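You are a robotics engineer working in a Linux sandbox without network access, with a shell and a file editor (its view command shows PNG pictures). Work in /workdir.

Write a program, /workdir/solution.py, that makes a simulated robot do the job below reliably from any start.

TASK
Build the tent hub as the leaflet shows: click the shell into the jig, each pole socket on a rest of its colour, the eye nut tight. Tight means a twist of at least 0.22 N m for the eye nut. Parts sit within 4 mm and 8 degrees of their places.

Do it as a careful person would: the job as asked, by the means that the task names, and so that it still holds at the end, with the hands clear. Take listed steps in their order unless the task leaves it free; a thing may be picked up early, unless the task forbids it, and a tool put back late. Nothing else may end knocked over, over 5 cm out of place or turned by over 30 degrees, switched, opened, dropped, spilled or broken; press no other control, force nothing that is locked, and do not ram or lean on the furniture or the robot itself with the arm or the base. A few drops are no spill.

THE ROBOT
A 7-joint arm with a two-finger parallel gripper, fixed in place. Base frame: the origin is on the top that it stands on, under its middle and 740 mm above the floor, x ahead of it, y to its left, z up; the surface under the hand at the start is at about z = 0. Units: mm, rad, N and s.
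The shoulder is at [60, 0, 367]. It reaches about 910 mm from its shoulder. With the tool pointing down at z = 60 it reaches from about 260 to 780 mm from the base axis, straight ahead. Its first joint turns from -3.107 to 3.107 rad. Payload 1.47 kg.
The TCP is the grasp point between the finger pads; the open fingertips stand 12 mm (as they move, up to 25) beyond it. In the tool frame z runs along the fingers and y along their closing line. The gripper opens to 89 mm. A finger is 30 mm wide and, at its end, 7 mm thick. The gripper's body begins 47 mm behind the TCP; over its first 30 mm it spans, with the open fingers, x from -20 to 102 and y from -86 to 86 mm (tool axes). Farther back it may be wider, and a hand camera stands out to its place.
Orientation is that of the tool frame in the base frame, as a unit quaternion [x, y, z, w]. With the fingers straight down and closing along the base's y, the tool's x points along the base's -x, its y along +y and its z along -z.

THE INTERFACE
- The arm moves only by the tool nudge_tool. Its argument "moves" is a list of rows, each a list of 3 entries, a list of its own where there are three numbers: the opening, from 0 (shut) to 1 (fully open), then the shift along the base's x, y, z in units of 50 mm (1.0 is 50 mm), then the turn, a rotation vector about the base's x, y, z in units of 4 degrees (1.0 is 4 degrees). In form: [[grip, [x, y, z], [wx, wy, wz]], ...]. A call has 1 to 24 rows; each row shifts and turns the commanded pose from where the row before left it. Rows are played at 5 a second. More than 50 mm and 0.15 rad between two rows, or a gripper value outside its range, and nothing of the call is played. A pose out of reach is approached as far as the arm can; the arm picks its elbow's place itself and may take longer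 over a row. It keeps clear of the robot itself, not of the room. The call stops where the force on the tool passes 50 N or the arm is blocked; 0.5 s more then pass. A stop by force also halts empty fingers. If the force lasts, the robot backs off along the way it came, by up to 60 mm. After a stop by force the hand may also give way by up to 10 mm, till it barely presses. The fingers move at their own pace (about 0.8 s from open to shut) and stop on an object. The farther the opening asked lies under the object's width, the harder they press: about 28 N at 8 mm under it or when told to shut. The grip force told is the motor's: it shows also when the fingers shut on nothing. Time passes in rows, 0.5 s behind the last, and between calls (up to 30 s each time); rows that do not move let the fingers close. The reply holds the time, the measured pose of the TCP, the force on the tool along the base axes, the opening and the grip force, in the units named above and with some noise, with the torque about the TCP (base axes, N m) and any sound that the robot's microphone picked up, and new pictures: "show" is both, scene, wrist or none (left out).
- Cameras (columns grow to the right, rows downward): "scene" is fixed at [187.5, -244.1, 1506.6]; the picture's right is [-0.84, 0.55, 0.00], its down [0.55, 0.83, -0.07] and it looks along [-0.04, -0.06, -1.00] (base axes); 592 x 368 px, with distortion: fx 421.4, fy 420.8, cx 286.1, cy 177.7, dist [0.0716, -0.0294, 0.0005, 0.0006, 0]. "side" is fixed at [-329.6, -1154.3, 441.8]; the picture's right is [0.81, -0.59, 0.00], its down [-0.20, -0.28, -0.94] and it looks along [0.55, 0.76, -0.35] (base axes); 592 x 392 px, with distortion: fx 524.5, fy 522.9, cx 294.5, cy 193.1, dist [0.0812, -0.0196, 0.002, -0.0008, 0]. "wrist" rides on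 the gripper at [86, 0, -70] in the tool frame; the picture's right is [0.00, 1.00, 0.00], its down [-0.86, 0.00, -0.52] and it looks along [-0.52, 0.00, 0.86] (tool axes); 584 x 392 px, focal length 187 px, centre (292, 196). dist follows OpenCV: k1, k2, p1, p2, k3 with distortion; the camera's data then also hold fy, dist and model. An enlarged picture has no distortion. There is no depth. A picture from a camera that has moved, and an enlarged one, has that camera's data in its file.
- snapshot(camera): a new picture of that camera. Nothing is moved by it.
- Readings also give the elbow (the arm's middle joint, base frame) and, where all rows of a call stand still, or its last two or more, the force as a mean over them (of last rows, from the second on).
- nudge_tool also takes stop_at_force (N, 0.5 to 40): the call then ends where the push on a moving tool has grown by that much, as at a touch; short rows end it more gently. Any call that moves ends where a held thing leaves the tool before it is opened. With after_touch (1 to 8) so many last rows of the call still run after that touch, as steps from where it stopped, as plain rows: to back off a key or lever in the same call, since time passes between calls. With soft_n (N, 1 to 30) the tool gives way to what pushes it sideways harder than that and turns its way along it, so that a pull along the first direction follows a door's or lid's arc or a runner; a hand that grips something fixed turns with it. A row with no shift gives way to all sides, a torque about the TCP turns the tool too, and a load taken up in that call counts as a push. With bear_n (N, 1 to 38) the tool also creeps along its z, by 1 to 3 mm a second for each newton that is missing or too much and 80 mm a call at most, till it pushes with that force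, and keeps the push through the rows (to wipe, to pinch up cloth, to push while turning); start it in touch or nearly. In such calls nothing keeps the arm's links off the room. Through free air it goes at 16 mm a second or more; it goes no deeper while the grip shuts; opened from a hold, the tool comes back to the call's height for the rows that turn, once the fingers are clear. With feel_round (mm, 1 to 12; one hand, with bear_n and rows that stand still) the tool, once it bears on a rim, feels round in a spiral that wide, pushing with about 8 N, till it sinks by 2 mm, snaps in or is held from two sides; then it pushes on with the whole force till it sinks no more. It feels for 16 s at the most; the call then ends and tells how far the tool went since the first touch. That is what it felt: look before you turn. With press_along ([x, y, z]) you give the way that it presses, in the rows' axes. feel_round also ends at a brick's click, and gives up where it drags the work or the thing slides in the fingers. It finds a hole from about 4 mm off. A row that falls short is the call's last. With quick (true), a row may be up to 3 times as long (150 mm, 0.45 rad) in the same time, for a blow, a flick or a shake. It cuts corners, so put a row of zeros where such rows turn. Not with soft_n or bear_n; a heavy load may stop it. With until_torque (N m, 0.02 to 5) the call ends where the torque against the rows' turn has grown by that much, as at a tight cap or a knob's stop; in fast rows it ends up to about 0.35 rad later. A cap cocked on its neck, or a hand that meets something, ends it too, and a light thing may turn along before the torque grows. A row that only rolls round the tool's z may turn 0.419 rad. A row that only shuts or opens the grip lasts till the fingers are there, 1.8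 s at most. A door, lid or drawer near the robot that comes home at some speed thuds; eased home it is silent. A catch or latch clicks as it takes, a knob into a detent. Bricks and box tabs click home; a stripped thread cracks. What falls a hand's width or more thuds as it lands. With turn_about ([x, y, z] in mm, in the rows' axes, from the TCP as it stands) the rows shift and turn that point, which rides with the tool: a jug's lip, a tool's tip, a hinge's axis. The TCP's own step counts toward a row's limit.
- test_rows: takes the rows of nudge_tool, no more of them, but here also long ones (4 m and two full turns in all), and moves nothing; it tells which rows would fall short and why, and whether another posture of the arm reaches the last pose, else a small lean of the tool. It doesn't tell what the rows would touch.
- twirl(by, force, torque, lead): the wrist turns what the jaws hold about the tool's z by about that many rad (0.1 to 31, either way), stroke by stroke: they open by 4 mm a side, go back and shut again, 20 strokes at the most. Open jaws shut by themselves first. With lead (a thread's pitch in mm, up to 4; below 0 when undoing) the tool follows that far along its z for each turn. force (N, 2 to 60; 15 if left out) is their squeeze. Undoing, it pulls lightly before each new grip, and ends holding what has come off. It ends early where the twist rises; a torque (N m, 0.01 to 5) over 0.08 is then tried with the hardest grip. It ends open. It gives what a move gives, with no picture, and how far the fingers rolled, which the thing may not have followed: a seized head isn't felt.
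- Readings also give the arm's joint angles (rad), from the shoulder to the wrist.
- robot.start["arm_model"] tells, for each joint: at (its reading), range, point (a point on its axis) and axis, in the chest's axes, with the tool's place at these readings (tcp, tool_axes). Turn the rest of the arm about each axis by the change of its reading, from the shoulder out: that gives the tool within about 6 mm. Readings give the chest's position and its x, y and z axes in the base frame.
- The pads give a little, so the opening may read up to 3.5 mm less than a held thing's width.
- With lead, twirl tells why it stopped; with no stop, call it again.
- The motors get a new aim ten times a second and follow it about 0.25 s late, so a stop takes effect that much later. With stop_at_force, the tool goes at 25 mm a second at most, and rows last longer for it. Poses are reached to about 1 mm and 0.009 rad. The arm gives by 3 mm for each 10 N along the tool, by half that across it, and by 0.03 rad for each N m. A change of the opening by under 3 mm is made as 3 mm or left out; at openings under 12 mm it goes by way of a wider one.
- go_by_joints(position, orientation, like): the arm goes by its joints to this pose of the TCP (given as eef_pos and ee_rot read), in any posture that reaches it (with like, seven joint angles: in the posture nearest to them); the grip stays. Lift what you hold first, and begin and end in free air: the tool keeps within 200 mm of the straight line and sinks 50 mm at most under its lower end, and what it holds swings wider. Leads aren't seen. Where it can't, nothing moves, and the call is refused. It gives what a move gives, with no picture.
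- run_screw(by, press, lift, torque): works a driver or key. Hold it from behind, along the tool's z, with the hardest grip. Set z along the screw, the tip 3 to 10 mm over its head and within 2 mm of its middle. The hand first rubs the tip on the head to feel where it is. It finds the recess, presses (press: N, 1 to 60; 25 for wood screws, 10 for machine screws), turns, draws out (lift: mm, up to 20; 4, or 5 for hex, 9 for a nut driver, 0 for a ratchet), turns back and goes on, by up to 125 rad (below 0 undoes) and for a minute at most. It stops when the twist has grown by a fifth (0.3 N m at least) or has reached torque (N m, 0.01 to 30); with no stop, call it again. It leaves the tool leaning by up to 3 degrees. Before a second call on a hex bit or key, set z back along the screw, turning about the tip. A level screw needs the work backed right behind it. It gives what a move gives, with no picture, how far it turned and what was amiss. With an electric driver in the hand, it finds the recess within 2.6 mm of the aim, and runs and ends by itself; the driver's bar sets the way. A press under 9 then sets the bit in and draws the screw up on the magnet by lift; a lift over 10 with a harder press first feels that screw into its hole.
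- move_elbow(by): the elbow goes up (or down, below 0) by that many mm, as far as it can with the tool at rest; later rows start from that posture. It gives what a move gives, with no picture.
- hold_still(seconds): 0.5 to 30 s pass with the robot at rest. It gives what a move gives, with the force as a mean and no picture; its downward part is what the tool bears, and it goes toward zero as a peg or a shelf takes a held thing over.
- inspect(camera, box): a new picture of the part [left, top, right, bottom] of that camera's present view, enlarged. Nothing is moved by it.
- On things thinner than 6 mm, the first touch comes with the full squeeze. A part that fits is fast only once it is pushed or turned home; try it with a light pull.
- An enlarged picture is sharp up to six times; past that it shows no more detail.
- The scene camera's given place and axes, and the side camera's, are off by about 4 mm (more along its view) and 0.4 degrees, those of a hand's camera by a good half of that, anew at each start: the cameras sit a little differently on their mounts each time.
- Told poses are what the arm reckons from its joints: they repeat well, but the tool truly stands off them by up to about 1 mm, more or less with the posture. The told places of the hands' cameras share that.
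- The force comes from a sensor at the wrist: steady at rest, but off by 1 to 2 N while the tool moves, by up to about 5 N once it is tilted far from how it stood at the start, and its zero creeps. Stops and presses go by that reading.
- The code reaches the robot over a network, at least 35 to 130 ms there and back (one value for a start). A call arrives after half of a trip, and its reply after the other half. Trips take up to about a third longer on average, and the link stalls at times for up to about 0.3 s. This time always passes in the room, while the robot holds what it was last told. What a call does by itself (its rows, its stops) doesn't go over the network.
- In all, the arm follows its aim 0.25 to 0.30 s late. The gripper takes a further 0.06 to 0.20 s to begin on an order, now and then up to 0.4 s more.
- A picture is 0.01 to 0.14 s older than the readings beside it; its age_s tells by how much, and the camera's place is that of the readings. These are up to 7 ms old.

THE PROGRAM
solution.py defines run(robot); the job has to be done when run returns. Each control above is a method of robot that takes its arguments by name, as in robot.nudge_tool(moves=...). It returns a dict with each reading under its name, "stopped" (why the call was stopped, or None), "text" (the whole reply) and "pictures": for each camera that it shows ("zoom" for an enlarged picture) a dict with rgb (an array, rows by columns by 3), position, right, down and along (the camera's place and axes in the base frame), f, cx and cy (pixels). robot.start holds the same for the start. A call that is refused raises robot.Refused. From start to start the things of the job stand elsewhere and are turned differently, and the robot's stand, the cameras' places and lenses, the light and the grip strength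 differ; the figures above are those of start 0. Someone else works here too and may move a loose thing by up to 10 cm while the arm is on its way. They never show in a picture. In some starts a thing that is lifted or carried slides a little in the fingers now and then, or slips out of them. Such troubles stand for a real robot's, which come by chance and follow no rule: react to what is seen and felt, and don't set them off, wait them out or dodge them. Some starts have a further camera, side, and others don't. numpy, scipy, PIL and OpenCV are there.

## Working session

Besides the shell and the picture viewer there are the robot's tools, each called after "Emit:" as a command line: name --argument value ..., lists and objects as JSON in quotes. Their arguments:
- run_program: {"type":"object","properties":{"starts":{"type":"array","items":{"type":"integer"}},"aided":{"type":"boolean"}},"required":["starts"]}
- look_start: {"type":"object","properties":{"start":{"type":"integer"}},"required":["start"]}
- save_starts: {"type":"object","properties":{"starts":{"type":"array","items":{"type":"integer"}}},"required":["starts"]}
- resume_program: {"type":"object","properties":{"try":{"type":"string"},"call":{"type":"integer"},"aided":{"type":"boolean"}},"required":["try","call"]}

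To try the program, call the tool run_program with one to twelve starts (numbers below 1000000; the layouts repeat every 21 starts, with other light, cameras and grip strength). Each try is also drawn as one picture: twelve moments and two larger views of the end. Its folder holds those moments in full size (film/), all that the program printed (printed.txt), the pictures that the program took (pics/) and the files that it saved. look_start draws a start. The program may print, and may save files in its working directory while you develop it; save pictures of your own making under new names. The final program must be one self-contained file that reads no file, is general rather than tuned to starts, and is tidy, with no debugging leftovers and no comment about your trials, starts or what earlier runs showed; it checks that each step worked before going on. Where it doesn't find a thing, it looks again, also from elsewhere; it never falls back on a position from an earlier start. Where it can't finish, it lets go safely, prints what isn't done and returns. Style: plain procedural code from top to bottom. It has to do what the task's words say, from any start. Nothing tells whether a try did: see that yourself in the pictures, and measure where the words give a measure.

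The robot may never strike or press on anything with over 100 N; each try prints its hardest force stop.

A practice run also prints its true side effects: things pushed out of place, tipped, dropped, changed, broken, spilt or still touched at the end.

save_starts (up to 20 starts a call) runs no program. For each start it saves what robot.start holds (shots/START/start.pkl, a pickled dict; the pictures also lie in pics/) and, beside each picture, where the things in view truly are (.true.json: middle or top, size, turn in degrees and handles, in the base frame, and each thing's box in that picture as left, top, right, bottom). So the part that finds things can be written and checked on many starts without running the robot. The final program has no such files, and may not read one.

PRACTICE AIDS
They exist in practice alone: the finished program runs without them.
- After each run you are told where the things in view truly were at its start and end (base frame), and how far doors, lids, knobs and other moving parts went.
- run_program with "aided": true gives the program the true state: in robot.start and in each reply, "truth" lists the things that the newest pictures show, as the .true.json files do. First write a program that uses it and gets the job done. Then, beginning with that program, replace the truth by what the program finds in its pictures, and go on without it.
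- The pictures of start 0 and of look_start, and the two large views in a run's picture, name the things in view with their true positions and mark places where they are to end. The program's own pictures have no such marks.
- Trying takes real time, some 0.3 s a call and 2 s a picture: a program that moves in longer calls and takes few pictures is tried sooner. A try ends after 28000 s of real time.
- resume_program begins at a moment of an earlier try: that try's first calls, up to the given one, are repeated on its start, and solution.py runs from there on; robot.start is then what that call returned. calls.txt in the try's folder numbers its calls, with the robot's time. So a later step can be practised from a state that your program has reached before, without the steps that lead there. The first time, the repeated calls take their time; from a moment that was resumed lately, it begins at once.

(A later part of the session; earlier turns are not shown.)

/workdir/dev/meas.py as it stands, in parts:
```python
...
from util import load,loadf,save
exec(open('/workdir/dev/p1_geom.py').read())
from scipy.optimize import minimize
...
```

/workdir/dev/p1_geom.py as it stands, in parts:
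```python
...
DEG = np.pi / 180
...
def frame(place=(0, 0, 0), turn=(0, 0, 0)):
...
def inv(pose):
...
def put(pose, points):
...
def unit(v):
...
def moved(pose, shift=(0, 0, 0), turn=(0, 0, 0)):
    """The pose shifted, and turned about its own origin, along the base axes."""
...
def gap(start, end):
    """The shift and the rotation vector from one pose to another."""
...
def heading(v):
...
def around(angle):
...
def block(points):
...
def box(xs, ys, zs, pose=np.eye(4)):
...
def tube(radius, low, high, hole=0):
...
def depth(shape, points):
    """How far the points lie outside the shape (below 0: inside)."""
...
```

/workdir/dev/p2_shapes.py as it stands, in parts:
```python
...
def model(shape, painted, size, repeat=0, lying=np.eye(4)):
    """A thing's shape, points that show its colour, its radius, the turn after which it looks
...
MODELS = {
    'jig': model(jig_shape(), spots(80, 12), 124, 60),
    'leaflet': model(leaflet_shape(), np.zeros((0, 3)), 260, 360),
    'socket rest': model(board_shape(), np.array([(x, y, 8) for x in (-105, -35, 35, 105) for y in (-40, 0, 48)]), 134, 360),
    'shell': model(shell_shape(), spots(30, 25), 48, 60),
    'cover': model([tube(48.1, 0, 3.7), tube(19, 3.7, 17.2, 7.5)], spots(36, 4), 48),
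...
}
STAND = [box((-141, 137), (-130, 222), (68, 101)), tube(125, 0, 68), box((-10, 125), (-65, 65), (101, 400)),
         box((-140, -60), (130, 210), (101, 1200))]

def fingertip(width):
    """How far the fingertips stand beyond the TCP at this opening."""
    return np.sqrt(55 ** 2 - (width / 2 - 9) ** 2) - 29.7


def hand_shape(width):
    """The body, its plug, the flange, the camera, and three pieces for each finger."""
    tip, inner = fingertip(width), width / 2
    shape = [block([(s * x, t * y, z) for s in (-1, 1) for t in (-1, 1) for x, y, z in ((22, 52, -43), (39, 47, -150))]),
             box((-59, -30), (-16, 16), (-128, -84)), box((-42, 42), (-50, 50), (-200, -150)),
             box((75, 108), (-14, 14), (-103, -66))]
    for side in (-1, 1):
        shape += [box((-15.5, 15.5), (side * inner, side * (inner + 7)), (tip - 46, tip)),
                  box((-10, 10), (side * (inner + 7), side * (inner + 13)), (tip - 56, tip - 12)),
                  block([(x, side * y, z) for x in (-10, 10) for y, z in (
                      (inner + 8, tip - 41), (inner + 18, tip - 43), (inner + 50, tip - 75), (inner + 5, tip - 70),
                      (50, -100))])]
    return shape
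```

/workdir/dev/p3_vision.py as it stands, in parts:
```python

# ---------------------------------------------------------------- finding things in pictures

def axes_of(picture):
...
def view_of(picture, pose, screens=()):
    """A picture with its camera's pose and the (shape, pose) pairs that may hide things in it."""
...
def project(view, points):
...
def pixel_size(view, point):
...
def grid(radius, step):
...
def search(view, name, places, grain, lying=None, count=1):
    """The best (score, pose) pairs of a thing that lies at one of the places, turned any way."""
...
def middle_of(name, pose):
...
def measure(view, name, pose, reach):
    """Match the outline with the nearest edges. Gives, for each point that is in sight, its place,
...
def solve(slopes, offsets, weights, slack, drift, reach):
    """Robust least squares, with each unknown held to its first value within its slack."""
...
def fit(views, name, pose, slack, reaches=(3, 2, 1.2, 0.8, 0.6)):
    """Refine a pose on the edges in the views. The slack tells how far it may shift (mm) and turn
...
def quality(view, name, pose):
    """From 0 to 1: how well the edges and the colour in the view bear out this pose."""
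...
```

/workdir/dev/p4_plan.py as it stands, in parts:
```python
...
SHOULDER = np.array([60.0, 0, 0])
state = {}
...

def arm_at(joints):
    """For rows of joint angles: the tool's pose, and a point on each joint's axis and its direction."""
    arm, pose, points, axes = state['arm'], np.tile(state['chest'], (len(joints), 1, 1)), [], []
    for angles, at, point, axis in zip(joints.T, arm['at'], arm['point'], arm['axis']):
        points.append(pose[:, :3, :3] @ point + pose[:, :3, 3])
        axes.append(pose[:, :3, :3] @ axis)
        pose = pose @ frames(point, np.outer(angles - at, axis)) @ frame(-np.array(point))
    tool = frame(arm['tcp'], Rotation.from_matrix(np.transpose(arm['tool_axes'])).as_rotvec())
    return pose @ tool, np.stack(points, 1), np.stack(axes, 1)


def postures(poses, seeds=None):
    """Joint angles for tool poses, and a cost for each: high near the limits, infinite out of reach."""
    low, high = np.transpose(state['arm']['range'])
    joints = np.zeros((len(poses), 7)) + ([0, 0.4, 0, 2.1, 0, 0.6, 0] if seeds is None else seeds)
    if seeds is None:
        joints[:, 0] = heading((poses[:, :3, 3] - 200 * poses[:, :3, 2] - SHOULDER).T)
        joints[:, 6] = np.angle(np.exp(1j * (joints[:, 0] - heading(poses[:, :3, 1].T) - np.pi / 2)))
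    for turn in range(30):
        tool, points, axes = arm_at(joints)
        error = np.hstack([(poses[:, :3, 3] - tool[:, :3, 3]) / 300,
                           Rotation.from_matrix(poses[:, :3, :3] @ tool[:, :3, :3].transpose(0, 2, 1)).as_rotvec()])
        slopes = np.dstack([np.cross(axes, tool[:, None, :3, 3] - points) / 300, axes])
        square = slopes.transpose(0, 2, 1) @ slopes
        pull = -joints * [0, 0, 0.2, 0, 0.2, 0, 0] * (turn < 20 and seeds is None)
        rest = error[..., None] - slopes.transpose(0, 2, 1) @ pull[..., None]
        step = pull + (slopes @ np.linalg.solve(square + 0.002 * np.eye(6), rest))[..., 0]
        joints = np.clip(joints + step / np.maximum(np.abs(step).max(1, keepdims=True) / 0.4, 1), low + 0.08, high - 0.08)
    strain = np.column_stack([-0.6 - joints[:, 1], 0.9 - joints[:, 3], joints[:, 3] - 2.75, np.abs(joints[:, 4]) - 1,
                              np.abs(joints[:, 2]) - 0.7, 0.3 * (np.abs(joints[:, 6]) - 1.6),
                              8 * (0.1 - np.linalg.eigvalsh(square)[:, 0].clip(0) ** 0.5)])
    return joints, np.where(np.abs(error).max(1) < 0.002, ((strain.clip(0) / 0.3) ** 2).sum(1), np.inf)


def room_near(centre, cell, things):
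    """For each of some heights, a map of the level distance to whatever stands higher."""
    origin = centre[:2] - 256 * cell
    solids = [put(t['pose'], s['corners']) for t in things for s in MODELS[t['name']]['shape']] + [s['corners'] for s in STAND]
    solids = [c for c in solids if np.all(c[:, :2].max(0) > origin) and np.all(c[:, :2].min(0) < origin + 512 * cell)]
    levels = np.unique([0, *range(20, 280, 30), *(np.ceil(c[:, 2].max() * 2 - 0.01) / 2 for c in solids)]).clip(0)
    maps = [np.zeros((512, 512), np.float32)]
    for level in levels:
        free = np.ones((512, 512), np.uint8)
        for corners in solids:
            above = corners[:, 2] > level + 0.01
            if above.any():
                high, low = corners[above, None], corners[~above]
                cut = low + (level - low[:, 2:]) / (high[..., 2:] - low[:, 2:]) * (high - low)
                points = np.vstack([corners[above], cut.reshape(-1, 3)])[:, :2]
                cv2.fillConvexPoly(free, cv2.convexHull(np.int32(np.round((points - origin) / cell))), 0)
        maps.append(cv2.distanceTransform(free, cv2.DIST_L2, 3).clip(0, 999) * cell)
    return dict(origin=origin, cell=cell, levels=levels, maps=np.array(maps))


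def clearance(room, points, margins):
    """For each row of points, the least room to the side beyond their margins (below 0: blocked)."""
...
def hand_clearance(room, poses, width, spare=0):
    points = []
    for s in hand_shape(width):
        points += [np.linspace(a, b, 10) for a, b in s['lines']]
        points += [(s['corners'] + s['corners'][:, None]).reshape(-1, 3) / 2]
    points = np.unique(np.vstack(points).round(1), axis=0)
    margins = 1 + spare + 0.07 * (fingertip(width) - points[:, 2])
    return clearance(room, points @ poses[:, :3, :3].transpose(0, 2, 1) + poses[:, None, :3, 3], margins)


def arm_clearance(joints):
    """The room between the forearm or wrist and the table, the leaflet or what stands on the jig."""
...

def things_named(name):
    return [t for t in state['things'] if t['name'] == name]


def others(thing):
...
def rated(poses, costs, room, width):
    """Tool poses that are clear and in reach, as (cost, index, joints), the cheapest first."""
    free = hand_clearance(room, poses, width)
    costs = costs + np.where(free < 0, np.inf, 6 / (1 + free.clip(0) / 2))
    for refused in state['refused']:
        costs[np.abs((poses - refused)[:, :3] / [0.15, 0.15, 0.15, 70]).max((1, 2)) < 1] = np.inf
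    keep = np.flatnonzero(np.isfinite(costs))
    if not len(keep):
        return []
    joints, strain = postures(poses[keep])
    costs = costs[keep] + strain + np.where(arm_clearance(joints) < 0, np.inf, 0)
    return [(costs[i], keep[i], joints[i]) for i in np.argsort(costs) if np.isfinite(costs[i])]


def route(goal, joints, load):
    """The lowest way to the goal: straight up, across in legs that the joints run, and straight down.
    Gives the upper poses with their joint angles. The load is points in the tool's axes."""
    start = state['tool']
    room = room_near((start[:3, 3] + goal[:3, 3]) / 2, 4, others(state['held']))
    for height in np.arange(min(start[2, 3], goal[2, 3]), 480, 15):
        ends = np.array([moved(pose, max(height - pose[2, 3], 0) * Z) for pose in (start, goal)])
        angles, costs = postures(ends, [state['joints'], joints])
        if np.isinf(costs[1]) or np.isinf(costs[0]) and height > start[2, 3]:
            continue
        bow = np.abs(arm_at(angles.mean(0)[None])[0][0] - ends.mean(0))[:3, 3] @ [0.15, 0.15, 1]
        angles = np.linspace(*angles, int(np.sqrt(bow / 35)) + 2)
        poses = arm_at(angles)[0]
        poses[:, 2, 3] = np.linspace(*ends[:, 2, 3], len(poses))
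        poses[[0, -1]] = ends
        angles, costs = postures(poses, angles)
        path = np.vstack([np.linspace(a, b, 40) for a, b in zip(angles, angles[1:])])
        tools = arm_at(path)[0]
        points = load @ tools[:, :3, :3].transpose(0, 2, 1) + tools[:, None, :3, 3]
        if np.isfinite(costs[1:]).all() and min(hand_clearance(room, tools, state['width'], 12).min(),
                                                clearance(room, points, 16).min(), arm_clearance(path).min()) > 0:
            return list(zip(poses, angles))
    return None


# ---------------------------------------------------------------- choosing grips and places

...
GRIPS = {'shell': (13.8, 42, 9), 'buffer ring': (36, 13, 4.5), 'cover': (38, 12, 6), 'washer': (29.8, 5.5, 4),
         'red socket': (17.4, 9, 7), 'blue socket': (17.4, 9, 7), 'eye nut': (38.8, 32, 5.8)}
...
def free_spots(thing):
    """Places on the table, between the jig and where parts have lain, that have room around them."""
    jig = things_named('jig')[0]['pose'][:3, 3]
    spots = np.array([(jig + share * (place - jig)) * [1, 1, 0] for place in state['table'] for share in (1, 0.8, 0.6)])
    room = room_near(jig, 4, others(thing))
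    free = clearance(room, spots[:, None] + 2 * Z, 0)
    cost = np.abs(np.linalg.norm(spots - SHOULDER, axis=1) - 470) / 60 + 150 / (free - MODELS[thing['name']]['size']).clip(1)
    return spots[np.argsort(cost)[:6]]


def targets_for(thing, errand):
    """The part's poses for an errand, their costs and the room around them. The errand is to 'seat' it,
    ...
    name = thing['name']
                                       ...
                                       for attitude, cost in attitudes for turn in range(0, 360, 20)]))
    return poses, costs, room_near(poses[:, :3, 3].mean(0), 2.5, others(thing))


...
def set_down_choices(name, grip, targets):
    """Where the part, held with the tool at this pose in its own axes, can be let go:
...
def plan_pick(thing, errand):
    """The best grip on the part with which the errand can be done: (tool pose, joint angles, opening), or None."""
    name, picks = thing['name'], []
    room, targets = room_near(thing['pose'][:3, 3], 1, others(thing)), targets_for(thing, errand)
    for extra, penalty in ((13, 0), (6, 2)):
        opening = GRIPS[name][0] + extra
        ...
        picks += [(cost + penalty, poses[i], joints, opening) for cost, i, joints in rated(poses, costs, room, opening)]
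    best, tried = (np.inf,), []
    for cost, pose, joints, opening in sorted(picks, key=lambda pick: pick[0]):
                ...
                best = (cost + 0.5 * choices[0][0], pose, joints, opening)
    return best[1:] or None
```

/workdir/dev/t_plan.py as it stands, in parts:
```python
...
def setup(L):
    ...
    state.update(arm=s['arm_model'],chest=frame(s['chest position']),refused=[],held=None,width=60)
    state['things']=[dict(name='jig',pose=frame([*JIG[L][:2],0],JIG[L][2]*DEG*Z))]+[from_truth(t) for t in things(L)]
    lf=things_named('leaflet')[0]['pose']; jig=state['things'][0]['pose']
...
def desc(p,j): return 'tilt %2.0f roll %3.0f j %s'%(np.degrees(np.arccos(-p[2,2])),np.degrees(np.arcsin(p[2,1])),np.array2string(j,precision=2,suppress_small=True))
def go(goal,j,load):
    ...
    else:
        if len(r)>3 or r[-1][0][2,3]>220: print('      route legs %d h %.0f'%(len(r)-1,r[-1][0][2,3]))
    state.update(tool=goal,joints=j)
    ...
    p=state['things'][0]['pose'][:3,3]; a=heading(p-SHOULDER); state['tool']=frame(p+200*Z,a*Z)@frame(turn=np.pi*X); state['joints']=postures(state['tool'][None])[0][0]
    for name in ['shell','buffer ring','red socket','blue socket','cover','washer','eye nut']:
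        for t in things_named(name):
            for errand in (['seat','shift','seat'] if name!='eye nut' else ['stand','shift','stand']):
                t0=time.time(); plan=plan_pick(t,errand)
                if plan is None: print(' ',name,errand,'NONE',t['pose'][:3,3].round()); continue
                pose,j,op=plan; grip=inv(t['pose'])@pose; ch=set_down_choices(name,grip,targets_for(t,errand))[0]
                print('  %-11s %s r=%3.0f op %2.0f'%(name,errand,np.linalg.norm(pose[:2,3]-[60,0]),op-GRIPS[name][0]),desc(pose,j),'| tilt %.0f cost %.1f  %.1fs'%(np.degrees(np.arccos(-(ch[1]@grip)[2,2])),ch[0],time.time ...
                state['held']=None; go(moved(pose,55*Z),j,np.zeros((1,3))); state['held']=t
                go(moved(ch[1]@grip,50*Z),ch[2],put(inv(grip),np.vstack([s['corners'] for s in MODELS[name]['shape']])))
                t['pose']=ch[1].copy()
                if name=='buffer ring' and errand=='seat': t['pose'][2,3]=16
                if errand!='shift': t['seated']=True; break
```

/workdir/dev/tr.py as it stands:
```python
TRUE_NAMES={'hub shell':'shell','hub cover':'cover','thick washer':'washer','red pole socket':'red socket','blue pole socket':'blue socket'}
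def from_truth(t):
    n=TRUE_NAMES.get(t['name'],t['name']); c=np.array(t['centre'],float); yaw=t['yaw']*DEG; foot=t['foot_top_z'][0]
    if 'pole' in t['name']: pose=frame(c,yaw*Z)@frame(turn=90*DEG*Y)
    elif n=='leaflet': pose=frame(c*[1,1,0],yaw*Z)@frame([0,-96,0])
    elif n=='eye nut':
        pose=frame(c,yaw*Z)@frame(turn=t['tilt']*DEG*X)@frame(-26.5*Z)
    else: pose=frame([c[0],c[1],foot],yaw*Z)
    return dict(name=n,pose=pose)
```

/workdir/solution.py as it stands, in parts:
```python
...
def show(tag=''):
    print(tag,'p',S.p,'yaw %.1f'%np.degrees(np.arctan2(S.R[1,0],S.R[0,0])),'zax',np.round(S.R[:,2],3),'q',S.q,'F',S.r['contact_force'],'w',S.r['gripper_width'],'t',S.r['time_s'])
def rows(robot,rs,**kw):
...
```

```bash
cd /workdir; python3 - <<'EOF'
s=open('dev/p2_shapes.py').read()
i=s.index("STAND = ["); j=s.index("def fingertip(")
s=s[:i].rstrip()[:-1]+"""    'stand': model([box((-141, 137), (-130, 222), (68, 101)), tube(110, 0, 68), box((-10, 125), (-65, 65), (101, 400)),
                    box((-140, -60), (130, 210), (101, 1200))], np.zeros((0, 3)), 260),
}


def corners_of(name):
    return np.vstack([np.vstack([s['corners'], s['corners'].mean(0)]) for s in MODELS[name]['shape']])


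"""+s[j:]
open('dev/p2_shapes.py','w').write(s)
s=open('dev/p4_plan.py').read()
def rep(a,b,new):
    global s
    i=s.index(a); j=s.index(b,i); s=s[:i]+new+s[j:]
s=s.replace(" + [s['corners'] for s in STAND]","")
s=s.replace("6 / (1 + free.clip(0) / 2)","3 / (1 + free.clip(0) / 1.5)")
s=s.replace("np.abs(joints[:, 2]) - 0.7,","np.abs(joints[:, 2]) - 0.35,")
s=s.replace("def things_named(name):","""def outward(place):
    return unit((place - SHOULDER) * [1, 1, 0])


def radius(places):
    return np.linalg.norm((places - SHOULDER)[..., :2], axis=-1)


def things_named(name):""")
rep("def route(","# ---------------------------------------------------------------- choosing",'''def legs_between(ends, angles):
    """Poses and joint angles from one end to the other, so close that the tool keeps its height between them."""
    bow = np.abs(arm_at(angles.mean(0)[None])[0][0] - ends.mean(0))[:3, 3] @ [0.15, 0.15, 1]
    angles = np.linspace(*angles, int(np.sqrt(bow / 35)) + 2)
    poses = arm_at(angles)[0]
    poses[:, 2, 3] = np.linspace(*ends[:, 2, 3], len(poses))
    poses[[0, -1]] = ends
    return poses, *postures(poses, angles)


def route(goal, joints, load):
    """The lowest way to the goal: straight up and, if need be, away from the robot, across in legs that the
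    joints run, and down again. Gives the poses of these three parts. The load is points in the tool's axes."""
    start, things = state['tool'], others(state['held'])
    room, open_room = (room_near((start[:3, 3] + goal[:3, 3]) / 2, 4, some)
                       for some in (things, [t for t in things if t['name'] != 'stand']))
    near = radius(np.array([start[:3, 3], goal[:3, 3]])) < 300
    for height in np.arange(min(start[2, 3], goal[2, 3]), 480, 15):
        raised = np.array([moved(pose, max(height - pose[2, 3], 0) * Z) for pose in (start, goal)])
        for out in (0, 70, 130) if near.any() else (0,):
            ends = np.array([moved(pose, out * close * outward(pose[:3, 3])) for pose, close in zip(raised, near)])
            angles, costs = postures(np.vstack([ends, raised]), [state['joints'], joints] * 2)
            if np.isinf(costs[1::2]).any() or np.isinf(costs[::2]).any() and (out or height > start[2, 3]):
                continue
            poses, angles, costs = legs_between(ends, angles[:2])
            path = np.vstack([np.linspace(a, b, 40) for a, b in zip(angles, angles[1:])])
            across, slides = arm_at(path)[0], np.vstack(np.linspace(raised, ends, 12))
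            rise, slid, carried = (put_all(tools, load) for tools in (np.linspace(start, raised[0], 10), slides, across))
            if np.isfinite(costs[1:]).all() and min(
                    hand_clearance(room, across, state['width'], 10).min(), arm_clearance(path).min(),
                    hand_clearance(room, slides, state['width'], -3).min(), clearance(open_room, slid, 5).min(),
                    clearance(room, carried, 14).min(), depth(MODELS['stand']['shape'], np.vstack([rise, slid])).min() - 3) > 0:
                return [raised[0], ends[0]], list(zip(poses[1:], angles[1:])), [raised[1], goal]
    return None


''')
s=s.replace("def arm_at(joints):",'''def put_all(poses, points):
    return points @ poses[:, :3, :3].transpose(0, 2, 1) + poses[:, None, :3, 3]


def arm_at(joints):''')
s=s.replace("clearance(room, points @ poses[:, :3, :3].transpose(0, 2, 1) + poses[:, None, :3, 3], margins)","clearance(room, put_all(poses, points), margins)")
s=s.replace("for extra, penalty in ((13, 0), (6, 2)):","for extra, penalty in ((12, 0), (6.5, 1.5)):")
s=s.replace("""    return poses, costs, room_near(poses[:, :3, 3].mean(0), 2.5, others(thing))
""","""    if name == 'eye nut' and errand == 'shift':
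        pointing = (poses[:, :3, 2] * outward(poses[:, :3, 3])).sum(1)
        costs += 20 * (1 - np.abs(pointing)) + np.abs(radius(poses[:, :3, 3]) - 520 + 90 * pointing) / 40
    return poses, costs, room_near(poses[:, :3, 3].mean(0), 2.5, others(thing))
""")
s=s.replace("np.abs(np.linalg.norm(spots - SHOULDER, axis=1) - 470) / 60","np.abs(radius(spots) - 490) / 60")
s=s.replace("""(tool pose, joint angles, opening), or None.""","""(cost, tool pose, joint angles, opening).""")
s=s.replace("best, tried = (np.inf,), []","best, tried = (np.inf, None, None, None), []").replace("    return best[1:] or None\n","    return best\n")
s+='''

def plan_push(thing):
    """A way to slide a part that can't be gripped into the open with the shut fingers:
    (the tool's first pose, its joint angles, its last pose), or None."""
    name, pose = thing['name'], thing['pose']
    middle, core = middle_of(name, pose), put(pose, MODELS[name]['painted'])
    room, full_room = (room_near(middle, 1, things) for things in (others(thing), state['things']))
    fixed_room = room_near(middle, 1, [t for t in others(thing) if t['name'] not in GRIPS or t.get('seated')])
    turns = np.array([0, 8, -8, 180, 188, 172] if 'socket' in name else range(0, 360, 15)) * DEG
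    ways = []
    for way in around(heading(pose[:3, 2]) + turns):
        track = core + np.linspace(5, 55, 8)[:, None, None] * way
        if clearance(fixed_room, track, 2).min() > 0:
            end = middle + 55 * way
            ways.append((150 / (clearance(room, track[-1] * [1, 1, 0] + 4 * Z + pose[2, 3] * Z * 0, 0) + 15)
                         + max(radius(end) - 650, 250 - radius(end), 0) / 15, way))
    options = []
    for cost, way in sorted(ways, key=lambda option: option[0])[:5]:
        rear = middle + way * ((put(pose, corners_of(name)) - middle) @ way).min()
        for quarter, lean, height, back in product(range(4), (0, -18, 18, -36, 36), (3, 10, 14), (14, 24, 34)):
            tool = (frame(turn=lean * DEG * np.cross(Z, outward(middle))) @ frame(turn=(heading(way) + quarter * np.pi / 2) * Z)
                    @ frame(turn=np.pi * X))
            tips = put(tool, [(x, y, fingertip(0)) for x in (-15.5, 15.5) for y in (-7, 7)])
            tool[:3, 3] = (rear - back * way - tips.mean(0)) * [1, 1, 0] + (height - tips[:, 2].min()) * Z
            if height < middle[2] + 6:
                options.append((tool, moved(tool, (back + 45) * way), cost + abs(lean) / 15 + height / 10 + back / 20 + quarter % 2 * -0.5))
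    if not options:
        return None
    firsts, lasts, costs = map(np.array, zip(*options))
    for share in (0.33, 0.67, 1):
        costs[hand_clearance(fixed_room, firsts + share * (lasts - firsts), 0) < 0] = np.inf
    for _, i, joints in rated(firsts, costs, full_room, 0):
        if np.isfinite(postures(lasts[i:i + 1], joints)[1][0]):
            return firsts[i], joints, lasts[i]
    return None
'''
s=s.replace(" + pose[2, 3] * Z * 0","")
open('dev/p4_plan.py','w').write(s)
g=open('dev/p1_geom.py').read()
open('dev/p1_geom.py','w').write("from itertools import product\n\n"+g)
t=open('dev/t_plan.py').read()
i=t.index("    for name in ['shell'")
t=t[:i]+'''    for name in ['shell','buffer ring','red socket','blue socket','cover','washer','eye nut']:
        for attempt in range(12):
            left=[t for t in things_named(name) if not t.get('seated')]
            if not left: break
            t0=time.time()
            for errand in ('stand' if name=='eye nut' else 'seat','shift'):
                plan,t=min(((plan_pick(t,errand),t) for t in left),key=lambda x:x[0][0])
                if plan[0]<(14 if errand!='shift' and not t.get('shifted') else 1e9): break
            cost,pose,j,op=plan
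            if pose is None:
                p=plan_push(t)
                if p is None: print('  ',name,'NONE',t['pose'][:3,3].round()); break
                d=(p[2]-p[0])[:3,3]; print('  %-11s push'%name,t['pose'][:3,3].round(),unit(d).round(2),'z %.0f'%p[0][2,3],desc(p[0],p[1])); t['pose']=moved(t['pose'],50*unit(d)); continue
            grip=inv(t['pose'])@pose; ch=set_down_choices(name,grip,targets_for(t,errand))[0]
            print('  %-11s %s r=%3.0f c %4.1f op %2.0f'%(name,errand,radius(pose[:3,3]),cost,op-GRIPS[name][0]),desc(pose,j),'| tilt %.0f cost %.1f  %.1fs'%(np.degrees(np.arccos(-(ch[1]@grip)[2,2])),ch[0],time.time()-t0))
            state['held']=None; state['width']=op; go(moved(pose,55*Z),j,np.zeros((1,3))); state['held']=t; state['tool']=moved(pose,35*Z); state['width']=GRIPS[name][0]
            go(moved(ch[1]@grip,50*Z),ch[2],put(inv(grip),corners_of(name)))
            t['pose']=ch[1].copy(); state['held']=None
            if name=='buffer ring' and errand=='seat': t['pose'][2,3]=16
            if errand!='shift': t['seated']=True
            else: t['shifted']=True
'''
t=t.replace("""if len(r)>3 or r[-1][0][2,3]>220: print('      route legs %d h %.0f'%(len(r)-1,r[-1][0][2,3]))""","""if len(r[1])>2 or r[2][0][2,3]>200: print('      route legs %d h %.0f'%(len(r[1]),r[2][0][2,3]),'held' if state['held'] else '')""")
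t=t.replace("for t in things(L)]","for t in things(L)]+[dict(name='stand',pose=np.eye(4))]")
open('dev/t_plan.py','w').write(t)
EOF
cat > /tmp/tp.sh <<'EOF'
cd /workdir; export OMP_NUM_THREADS=1 OPENBLAS_NUM_THREADS=1
(python3 dev/t_plan.py 0 1 2 3 4 5 6 7 8 9 > /tmp/a.txt 2>&1 &  python3 dev/t_plan.py 10 11 12 13 14 15 16 17 18 19 > /tmp/b.txt 2>&1; wait); cat /tmp/a.txt /tmp/b.txt | awk '/LAYOUT|NONE|ROUTE|route|shift|stand|push|rror|File/ || ($0 ~ /op .. tilt (3[0-9]|[4-9][0-9])/)' | cut -c1-150
EOF
bash /tmp/tp.sh
```

```text
LAYOUT 0
  red socket  shift r=247 c 11.2 op  6 tilt 28 roll  -0 j [-0.34  0.42 -0.45  2.72 -0.48  0.42 -0.39] | tilt 28 cost 0.8  1.8s
  eye nut     shift r=604 c  3.7 op 12 tilt  0 roll   0 j [-1.02  0.91 -0.    1.6  -0.    0.63  0.76] | tilt 0 cost 1.1  0.9s
  eye nut     stand r=571 c  6.8 op 12 tilt 56 roll   0 j [-1.88  1.11  0.12  2.15 -0.18 -1.06 -0.15] | tilt 42 cost 2.8  0.8s
LAYOUT 1
      route legs 1 h 202 
      route legs 1 h 212 held
  washer      seat r=806 c  8.0 op 12 tilt 35 roll   0 j [-0.35  1.41  0.11  0.9   0.04  0.23 -0.25] | tilt 35 cost 1.4  0.4s
  eye nut     stand r=687 c  7.1 op 12 tilt 56 roll   0 j [-1.07  1.32  0.52  1.71 -0.38 -0.58 -0.5 ] | tilt 42 cost 2.8  1.1s
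LAYOUT 2
      NO ROUTE
      route legs 3 h 220 held
  eye nut     stand r=564 c  8.8 op 12 tilt 48 roll   0 j [ 0.33  1.17 -0.69  2.2   0.27 -0.52  0.92] | tilt 44 cost 4.2  1.1s
      route legs 3 h 90 held
LAYOUT 3
  eye nut     shift r=361 c  3.2 op 12 tilt  0 roll  -0 j [-0.65  0.46  0.    2.59 -0.    0.09 -1.77] | tilt 0 cost 1.3  1.1s
  eye nut     stand r=482 c  7.3 op 12 tilt 40 roll  -0 j [-0.51  1.1   0.01  1.25  0.01  1.49  0.02] | tilt 64 cost 4.0  0.8s
      route legs 3 h 95 held
LAYOUT 4
  red socket  shift r=613 c  9.0 op  6 tilt  0 roll   0 j [-0.64  0.94  0.    1.55  0.    0.65  1.4 ] | tilt 0 cost 0.0  1.7s
  eye nut     push [ 329. -168.   15.] [-0.53  0.85  0.  ] z 44 tilt 36 roll -17 j [-0.67  0.79  0.07  2.86 -0.05 -1.13  0.41]
  eye nut     stand r=293 c  7.4 op 12 tilt 40 roll  -0 j [ 0.18  0.59 -0.27  2.36 -0.35  0.81 -0.33] | tilt 64 cost 4.0  0.9s
      route legs 3 h 95 held
LAYOUT 5
  red socket  shift r=120 c  5.7 op 12 tilt 28 roll   0 j [ 0.32  0.28 -0.18  2.99 -0.16  0.36 -0.06] | tilt 28 cost 0.7  2.1s
      NO ROUTE
  eye nut     stand r=455 c  7.4 op 12 tilt 60 roll   0 j [-2.22  1.04  0.53  1.86  0.51  0.97 -2.5 ] | tilt 44 cost 1.7  1.2s
LAYOUT 6
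  cover       seat r=825 c  6.2 op 12 tilt 42 roll   0 j [-0.62  1.5   0.02  0.8   0.01  0.11 -0.04] | tilt 42 cost 1.8  0.4s
  eye nut     stand r=528 c  7.4 op 12 tilt 40 roll  -0 j [-0.99  1.2   0.15  1.08  0.17  1.49  0.42] | tilt 64 cost 4.2  1.0s
LAYOUT 7
      route legs 1 h 432 held
      route legs 1 h 427 
  eye nut     stand r=583 c  6.8 op 12 tilt 60 roll   0 j [-2.01  1.46  0.41  0.84  0.42  1.52 -2.31] | tilt 44 cost 1.7  1.2s
LAYOUT 8
  cover       seat r=821 c  6.1 op 12 tilt 42 roll   0 j [-0.27  1.47 -0.06  0.86 -0.02  0.09  0.11] | tilt 42 cost 1.8  0.4s
  eye nut     stand r=682 c  7.4 op 12 tilt 52 roll   0 j [-0.59  1.15  0.07  1.76 -0.07 -0.68 -0.06] | tilt 40 cost 3.9  0.8s
LAYOUT 9
  blue socket push [423. -23.   9.] [-0.66 -0.75  0.  ] z 28 tilt  0 roll   0 j [ 0.08  0.52 -0.    2.42 -0.    0.2  -0.78]
  eye nut     shift r=674 c  3.3 op 12 tilt  0 roll  -0 j [-0.13  1.15 -0.    1.14 -0.    0.86  0.98] | tilt 0 cost 1.4  0.9s
      route legs 1 h 211 held
  eye nut     stand r=448 c  7.4 op 12 tilt 40 roll  -0 j [0.6  0.98 0.03 1.48 0.04 1.37 0.09] | tilt 58 cost 4.1  0.8s
      route legs 3 h 85 held
LAYOUT 10
  blue socket seat r=172 c 13.7 op  6 tilt 43 roll -10 j [ 0.84  0.45 -0.01  2.59 -0.02  0.85 -0.26] | tilt 42 cost 3.7  0.5s
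      NO ROUTE
  eye nut     stand r=795 c  7.9 op 12 tilt 40 roll  -0 j [ 0.02  1.4  -0.43  1.   -0.16  0.21 -2.25] | tilt 58 cost 4.2  0.8s
LAYOUT 11
  eye nut     stand r=398 c  7.4 op 12 tilt 40 roll  -0 j [-0.55  0.85 -0.04  1.75 -0.06  1.23 -0.09] | tilt 58 cost 4.1  0.9s
LAYOUT 12
  buffer ring seat r=826 c  7.7 op 12 tilt 42 roll   0 j [-0.49  1.5   0.07  0.79  0.02  0.12 -0.13] | tilt 42 cost 2.0  0.4s
  blue socket seat r=180 c  6.0 op 12 tilt 35 roll   0 j [-1.    0.35  0.44  2.86  0.69  0.49  0.16] | tilt 35 cost 1.6  0.7s
  eye nut     stand r=621 c  6.8 op 12 tilt 56 roll   0 j [-0.56  1.14 -0.15  1.98  0.21 -0.92  0.16] | tilt 42 cost 2.8  0.8s
LAYOUT 13
  eye nut     push [591. 353.  15.] [ 0.72 -0.69  0.  ] z 28 tilt  0 roll   0 j [ 0.69  1.    0.    1.42  0.    0.72 -0.12]
  eye nut     stand r=650 c  7.8 op 12 tilt 36 roll  -0 j [ 0.96  1.23 -0.35  1.11 -0.32  1.02 -1.11] | tilt 59 cost 4.2  1.1s
LAYOUT 14
      NO ROUTE
      route legs 1 h 242 held
      route legs 1 h 217 
      NO ROUTE
   eye nut NONE [ 864. -209.   15.]
LAYOUT 15
  eye nut     stand r=779 c  7.5 op 12 tilt 40 roll  -0 j [-1.4   1.49  0.45  0.73  0.32  0.67  1.71] | tilt 64 cost 3.8  0.8s
      route legs 3 h 320 held
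LAYOUT 16
      route legs 2 h 217 
  washer      seat r=805 c  7.9 op 12 tilt 35 roll   0 j [-0.58  1.4   0.07  0.92  0.03  0.21 -0.16] | tilt 35 cost 1.4  0.5s
  eye nut     shift r=701 c  3.4 op 12 tilt  0 roll  -0 j [-0.54  1.3   0.    0.86  0.    0.99 -1.52] | tilt 0 cost 1.8  0.9s
  eye nut     stand r=503 c  7.3 op 12 tilt 40 roll  -0 j [-0.77  1.18  0.04  1.1   0.05  1.56  0.11] | tilt 58 cost 4.1  0.9s
      route legs 3 h 85 held
LAYOUT 17
  blue socket seat r=332 c 11.4 op  6 tilt 35 roll   0 j [ 0.47  0.58 -0.44  2.43 -0.47  0.59 -0.53] | tilt 35 cost 4.2  0.8s
  eye nut     shift r=401 c  3.1 op 12 tilt  0 roll  -0 j [-0.61  0.51 -0.    2.46 -0.    0.17 -1.71] | tilt 0 cost 1.0  1.2s
  eye nut     stand r=479 c  7.3 op 12 tilt 40 roll  -0 j [-0.83  1.08  0.02  1.28  0.02  1.47  0.05] | tilt 58 cost 4.1  0.9s
      route legs 3 h 85 held
LAYOUT 18
      NO ROUTE
      NO ROUTE
  blue socket seat r=164 c  5.4 op 12 tilt 35 roll   0 j [-0.24  0.38  0.26  2.8   0.32  0.55  0.14] | tilt 35 cost 1.6  1.0s
  blue socket push [167. 244.   9.] [ 0.14 -0.99  0.  ] z 39 tilt  0 roll   0 j [ 1.26  0.36 -0.    2.74 -0.    0.05  1.12]
  blue socket shift r=198 c 17.0 op 12 tilt 43 roll  10 j [-0.24  0.45  0.44  2.86  1.38  0.54  0.12] | tilt 43 cost 2.8  1.2s
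  eye nut     stand r=644 c  6.8 op 12 tilt 56 roll   0 j [ 0.72  1.19 -0.29  1.88  0.33 -0.8   0.27] | tilt 42 cost 2.8  0.8s
LAYOUT 19
  red socket  shift r=173 c  9.5 op 12 tilt 42 roll   0 j [-1.21  0.47  0.2   2.66  0.26  0.72  0.14] | tilt 42 cost 1.6  1.7s
  eye nut     stand r=487 c  7.2 op 12 tilt 60 roll   0 j [-1.26  1.33  0.26  1.03  0.3   1.68 -2.6 ] | tilt 44 cost 1.7  1.2s
```

```bash
cd /workdir; cat > dev/p5_move.py <<'EOF'


# ---------------------------------------------------------------- moving and looking

def note(reply):
    tool = frame(reply['eef_pos'], Rotation.from_quat(reply['ee_rot']).as_rotvec())
    state.update(reply=reply, tool=tool, joints=np.array(reply['joint angles']), width=reply['gripper_width'])
    if reply['stopped']:
        state['aim'] = tool
    return reply


def move(robot, poses, step=30, swing=0.12, **options):
    """Go through the poses in straight rows. Tells whether the arm got through unstopped."""
    rows = []
    for pose in poses:
        shift, turn = gap(state['aim'], pose)
        count = int(np.ceil(max(np.linalg.norm(shift) / step, np.linalg.norm(turn) / swing) - 1e-3))
        rows += [[state['opening'] / 89, (shift / count / 50).tolist(), (turn / count / 4 / DEG).tolist()] for _ in range(count)]
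        state['aim'] = pose
    return not any(note(robot.nudge_tool(moves=rows[i:i + 24], **options))['stopped'] for i in range(0, len(rows), 24))


def stay(robot, count=1, **options):
    return note(robot.nudge_tool(moves=[[state['opening'] / 89, [0, 0, 0], [0, 0, 0]]] * count, **options))


def set_opening(robot, opening):
    state['opening'] = float(np.clip(opening, 0, 89))
    stay(robot)


def lift(robot, height, **options):
    return move(robot, [moved(state['aim'], height * Z)], **options)


def settle(robot, pose, point):
    """Correct small lags of the joints, so that the point, which rides with the tool, is over its place."""
    local = put(inv(pose), point)
    for _ in range(4):
        miss = point - put(state['tool'], local)
        if np.hypot(*miss[:2]) < 0.4 or not move(robot, [moved(state['aim'], 0.8 * miss * [1, 1, 0])]):
            return


def travel(robot, goal, joints=None):
    """Go to the goal round everything that is known. Tells whether the tool got there."""
    held = state['held']
    load = put(inv(state['grip']), corners_of(held['name'])) if held else np.zeros((1, 3))
    way = route(goal, postures(goal[None])[0][0] if joints is None else joints, load)
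    if way is None:
        state['refused'].append(goal)
        return False
    up, legs, down = way
    if np.abs(up[-1] - state['tool']).max() > 2 and not move(robot, up):
        return False
    for pose, angles in legs:
        try:
            note(robot.go_by_joints(position=pose[:3, 3].tolist(), like=angles.tolist(),
                                    orientation=Rotation.from_matrix(pose[:3, :3]).as_quat().tolist()))
        except robot.Refused:
            state['refused'].append(goal)
            return False
        if state['reply']['stopped']:
            return False
        state['aim'] = pose
    return move(robot, down)


def camera_view(camera):
    """Where a camera is now, as a view without a picture."""
    picture = state['cameras'][camera]
    pose = state['tool'] @ state['mount'] if camera == 'wrist' else axes_of(picture)
    return dict(pose=pose @ state['fix'][camera], f=picture['f'], centre=np.array([picture['cx'], picture['cy']]),
                size=np.array(picture['rgb'].shape[1::-1]), screens=[])


def take(robot, camera, centre, zoom):
    """An enlarged view round a pixel of the camera."""
    size = camera_view(camera)['size']
    half = size / 2 / np.clip(zoom, 1, 6)
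    centre = np.clip(centre, half, size - half)
    picture = robot.inspect(camera=camera, box=np.round([*(centre - half), *(centre + half)]).tolist())['pictures']['zoom']
    screens = [(MODELS[t['name']]['shape'], t['pose']) for t in things_named('leaflet') + things_named('stand')]
    view = view_of(picture, axes_of(picture) @ state['fix'][camera], screens + [(hand_shape(state['width'])[5 * (camera == 'wrist') - 5 * (camera == 'wrist'):], state['tool'])])
    return view


def look(robot, points, margin, camera='wrist'):
    """A view that holds the points and a margin round them."""
    whole = camera_view(camera)
    pixels = project(whole, points)
    span = np.ptp(pixels, axis=0) + 2 * margin / pixel_size(whole, points.mean(0))
    return take(robot, camera, (pixels.min(0) + pixels.max(0)) / 2, (whole['size'] / span).min())
EOF
python3 - <<'EOF'
s=open('/workdir/dev/p5_move.py').read()
s=s.replace("""    view = view_of(picture, axes_of(picture) @ state['fix'][camera], screens + [(hand_shape(state['width'])[5 * (camera == 'wrist') - 5 * (camera == 'wrist'):], state['tool'])])
    return view
""","""    return view_of(picture, axes_of(picture) @ state['fix'][camera], screens + [(hand_shape(state['width'])[1:], state['tool'])])
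""")
open('/workdir/dev/p5_move.py','w').write(s)
s=open('/workdir/dev/p2_shapes.py').read()
s=s.replace('''    """The body, its plug, the flange, the camera, and three pieces for each finger."""''','''    """The camera, the body, its plug, the flange, and three pieces for each finger."""''')
s=s.replace("""    shape = [block([(s * x, t * y, z) for s in (-1, 1) for t in (-1, 1) for x, y, z in ((22, 52, -43), (39, 47, -150))]),
             box((-59, -30), (-16, 16), (-128, -84)), box((-42, 42), (-50, 50), (-200, -150)),
             box((75, 108), (-14, 14), (-103, -66))]
""","""    shape = [box((75, 108), (-14, 14), (-103, -66)),
             block([(s * x, t * y, z) for s in (-1, 1) for t in (-1, 1) for x, y, z in ((22, 52, -43), (39, 47, -150))]),
             box((-59, -30), (-16, 16), (-128, -84)), box((-42, 42), (-50, 50), (-200, -150))]
""")
open('/workdir/dev/p2_shapes.py','w').write(s)
EOF
cat >> dev/p3_vision.py <<'EOF'


def calibrate(views, jig):
    """Fit the jig's pose and the error of the camera's mount together, on views from several sides."""
    told, fix, drift = [view['pose'] for view in views], np.eye(4), np.zeros(12)
    for reach in (8, 6, 4, 3, 2, 1.5, 1, 1):
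        parts = []
        for view, pose in zip(views, told):
            view['pose'] = pose @ fix
            points, normals, offsets, weights = measure(view, 'jig', jig, reach)
            axes, eye = view['pose'][:3, :3], view['pose'][:3, 3]
            parts.append((np.hstack([normals, np.cross(points - jig[:3, 3], normals),
                                     -normals @ axes, -np.cross(points - eye, normals) @ axes]), offsets, weights))
        step = solve(*map(np.concatenate, zip(*parts)), [20, 20, 0.01, 1e-5, 1e-5, 0.2] + [3] * 3 + [0.006] * 3, drift, reach)
        jig, fix, drift = moved(jig, step[:3], step[3:6]), fix @ frame(step[6:9], step[9:]), drift + step
    for view, pose in zip(views, told):
        view['pose'] = pose @ fix
    return jig, fix
EOF
cat > dev/x1.py <<'EOF'

def station(place, spin=0, pitch=0, roll=0):
    return frame(place, (heading(outward(place)) + spin * DEG) * Z) @ frame(turn=np.pi * X) @ frame(turn=pitch * DEG * Y) @ frame(turn=roll * DEG * X)

def begin(robot):
    start = robot.start
    note(start)
    state.update(arm=start['arm_model'], chest=frame(start['chest position']), aim=state['tool'], opening=89.0, held=None,
                 refused=[], table=[], things=[dict(name='stand', pose=np.eye(4))], cameras=start['pictures'],
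                 mount=inv(state['tool']) @ axes_of(start['pictures']['wrist']), fix={c: np.eye(4) for c in start['pictures']})

def tiles(robot,camera,zoom,n):
    size=camera_view(camera)['size']; half=size/2/zoom
    for y in np.linspace(half[1],size[1]-half[1],n[1]):
        for x in np.linspace(half[0],size[0]-half[0],n[0]): take(robot,camera,np.array([x,y]),zoom)

def run(robot):
    begin(robot)
    lift(robot,max(0,380-state['tool'][2,3]))
    whole=[take(robot,c,np.zeros(2),1) for c in ('scene','wrist')]
    res=[]
    for v in whole:
        for sc,pose in search(v,'jig',grid(800,6)+SHOULDER,6):
            res.append(fit([v],'jig',pose,[20,20,.1,1e-4,1e-4,.3],(8,5,3,2)))
    jig,q=max(res,key=lambda r:r[1]); print('jig',jig[:3,3].round(1),q)
    c=jig[:3,3]; o=outward(c)
    TAG('high'); print(travel(robot,station(c+380*Z)))
    take(robot,'wrist',np.zeros(2),1); take(robot,'scene',np.zeros(2),1)
    tiles(robot,'wrist',2.2,(3,2))
    TAG('scene'); v=camera_view('scene'); u=project(v,c)
    for dy in (-1,0,1):
        for dx in (-.5,.5): take(robot,'scene',u+[dx*175,dy*105],2.8)
    TAG('out'); print(travel(robot,station(c*0+SHOULDER+o*500+380*Z,0,25)))
    take(robot,'wrist',np.zeros(2),1); tiles(robot,'wrist',2.2,(3,2))
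    TAG('cal'); views=[]
    print(travel(robot,station(c+380*Z)))
    for spin,pitch,h in ((-95,0,130),(0,18,150),(95,0,130),(0,0,70)):
        print(travel(robot,station(c+h*Z,spin,pitch)))
        views.append(look(robot,put(jig,corners_of('jig')),15))
    for sc,pose in search(views[0],'jig',grid(30,3)+c,3): jig=pose
    jig,fix=calibrate(views,jig)
    print('jig',jig[:3,3].round(2),heading(jig[:3,0])/DEG,'fix',fix[:3,3].round(2),(gap(np.eye(4),fix)[1]/DEG).round(2),[round(quality(v,'jig',jig),2) for v in views])
EOF
cat > dev/hooks.py <<'EOF'


# ---- development hooks
import pickle as _pickle, time as _time
_LOG = []
_tag = ['']
def TAG(t): _tag[0] = t
_take = take
def take(robot, camera, centre, zoom):
    v = _take(robot, camera, centre, zoom)
    _LOG.append(dict(camera=camera, tag=_tag[0], tool=state['tool'].copy(), width=state['width'], pose=v['pose'].copy(), fix=state['fix'][camera].copy(),
                     f=v['f'], centre=v['centre'], joints=state['joints'], things=[dict(name=t['name'], pose=t['pose'].copy(), seated=t.get('seated')) for t in state['things']],
                     held=state['held'] and state['held']['name'], grip=state.get('grip')))
    v['n'] = len(_LOG) - 1
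    return v
_run = run
def run(robot):
    np.set_printoptions(precision=2, suppress=True, linewidth=200)
    try:
        _run(robot)
    finally:
        _pickle.dump(dict(log=_LOG, state={k: v for k, v in state.items() if k not in ('cameras', 'reply')}), open('log.pkl', 'wb'))
EOF
cat > dev/build.sh <<'EOF'
#!/bin/bash
# build.sh [extra files...] : core parts + extras
cd /workdir/dev; cat p1_geom.py p2_shapes.py p3_vision.py p4_plan.py p5_move.py "$@" > ../solution.py; python3 -c "import ast;ast.parse(open('/workdir/solution.py').read())"
EOF
chmod +x dev/build.sh; dev/build.sh x1.py hooks.py
```

```text
(no output)
```

Emit:
run_program --starts '[0,13]'

```text
start 0: the program ran to its end; ended at 27 s after 35 calls; force stops 0; side effects: none; picture: runs/009_start0/film.png
truly, at the start (base frame, mm): buffer ring middle [105.0, -546.0, 9.0], turned 166.0 degrees; blue pole socket middle [350.0, -100.0, 9.0], turned -135.0 degrees; blue pole socket middle [231.0, -165.0, 17.0], turned 0.0 degrees; blue pole socket middle [386.0, 33.0, 9.0], turned -139.0 degrees; blue pole socket middle [259.0, 32.0, 17.0], turned 87.0 degrees; red pole socket middle [28.0, -227.0, 9.0], turned -94.0 degrees; red pole socket middle [221.0, -213.0, 9.0], turned -176.0 degrees; hub cover middle [-9.0, -582.0, 9.0], turned 92.0 degrees; thick washer middle [221.0, -549.0, 4.0], turned 94.0 degrees; hub shell middle [342.0, -694.0, 33.0], turned 28.0 degrees; eye nut middle [375.0, -520.0, 9.0], turned 168.0 degrees; leaflet middle [522.0, -396.0, 133.0], turned -90.0 degrees; socket rest middle [235.0, -65.0, 9.0], turned -90.0 degrees
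truly, at the end (base frame, mm): buffer ring middle [105.0, -546.0, 9.0], turned 166.0 degrees; blue pole socket middle [350.0, -100.0, 9.0], turned -135.0 degrees; blue pole socket middle [231.0, -165.0, 17.0], turned 0.0 degrees; blue pole socket middle [386.0, 33.0, 9.0], turned -139.0 degrees; blue pole socket middle [259.0, 32.0, 17.0], turned 87.0 degrees; red pole socket middle [28.0, -227.0, 9.0], turned -94.0 degrees; red pole socket middle [221.0, -213.0, 9.0], turned -176.0 degrees; hub cover middle [-9.0, -582.0, 9.0], turned 92.0 degrees; thick washer middle [221.0, -549.0, 4.0], turned 94.0 degrees; hub shell middle [342.0, -694.0, 33.0], turned 28.0 degrees; eye nut middle [375.0, -520.0, 9.0], turned 168.0 degrees; leaflet middle [522.0, -396.0, 133.0], turned -90.0 degrees; socket rest middle [235.0, -65.0, 9.0], turned -90.0 degrees
jig [ 239.2 -354.1   -0.1] 0.5232371287084033
True
True
True
True
True
True
True
jig [ 239.42 -350.55   -0.09] 30.08854636198481 fix [ 2.93  0.21 -3.15] [-0.3   0.11  0.22] [np.float64(0.58), np.float64(0.6), np.float64(0.59), np.float64(0.56)]

start 13: the program ran to its end; ended at 31 s after 36 calls; force stops 0; side effects: none; picture: runs/009_start13/film.png
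truly, at the start (base frame, mm): buffer ring middle [780.0, 203.0, 9.0], turned 167.0 degrees; blue pole socket middle [-21.0, 344.0, 9.0], turned 34.0 degrees; blue pole socket middle [108.0, 421.0, 9.0], turned -10.0 degrees; blue pole socket middle [403.0, 92.0, 9.0], turned 139.0 degrees; blue pole socket middle [220.0, 250.0, 17.0], turned -174.0 degrees; red pole socket middle [258.0, 305.0, 17.0], turned 7.0 degrees; red pole socket middle [429.0, 127.0, 9.0], turned -3.0 degrees; hub cover middle [741.0, 311.0, 9.0], turned -46.0 degrees; thick washer middle [603.0, 395.0, 4.0], turned 39.0 degrees; hub shell middle [662.0, 148.0, 33.0], turned 60.0 degrees; eye nut middle [578.0, 375.0, 10.0], turned -149.0 degrees
truly, at the end (base frame, mm): buffer ring middle [780.0, 203.0, 9.0], turned 167.0 degrees; blue pole socket middle [-21.0, 344.0, 9.0], turned 34.0 degrees; blue pole socket middle [108.0, 421.0, 9.0], turned -10.0 degrees; blue pole socket middle [403.0, 92.0, 9.0], turned 139.0 degrees; blue pole socket middle [220.0, 250.0, 17.0], turned -174.0 degrees; red pole socket middle [258.0, 305.0, 17.0], turned 7.0 degrees; red pole socket middle [429.0, 127.0, 9.0], turned -3.0 degrees; hub cover middle [741.0, 311.0, 9.0], turned -46.0 degrees; thick washer middle [603.0, 395.0, 4.0], turned 39.0 degrees; hub shell middle [662.0, 148.0, 33.0], turned 60.0 degrees; eye nut middle [578.0, 375.0, 10.0], turned -149.0 degrees; leaflet middle [487.0, 567.0, 133.0], turned 10.0 degrees; socket rest middle [172.0, 294.0, 9.0], turned -4.0 degrees
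jig [454.6 286.9  -0. ] 0.6075794164435362
True
True
True
True
True
True
True
jig [449.52 288.83  -0.05] -0.21982618004436977 fix [ 0.45 -1.9  -4.09] [-0.13  0.12 -0.08] [np.float64(0.57), np.float64(0.6), np.float64(0.6), np.float64(0.6)]
```

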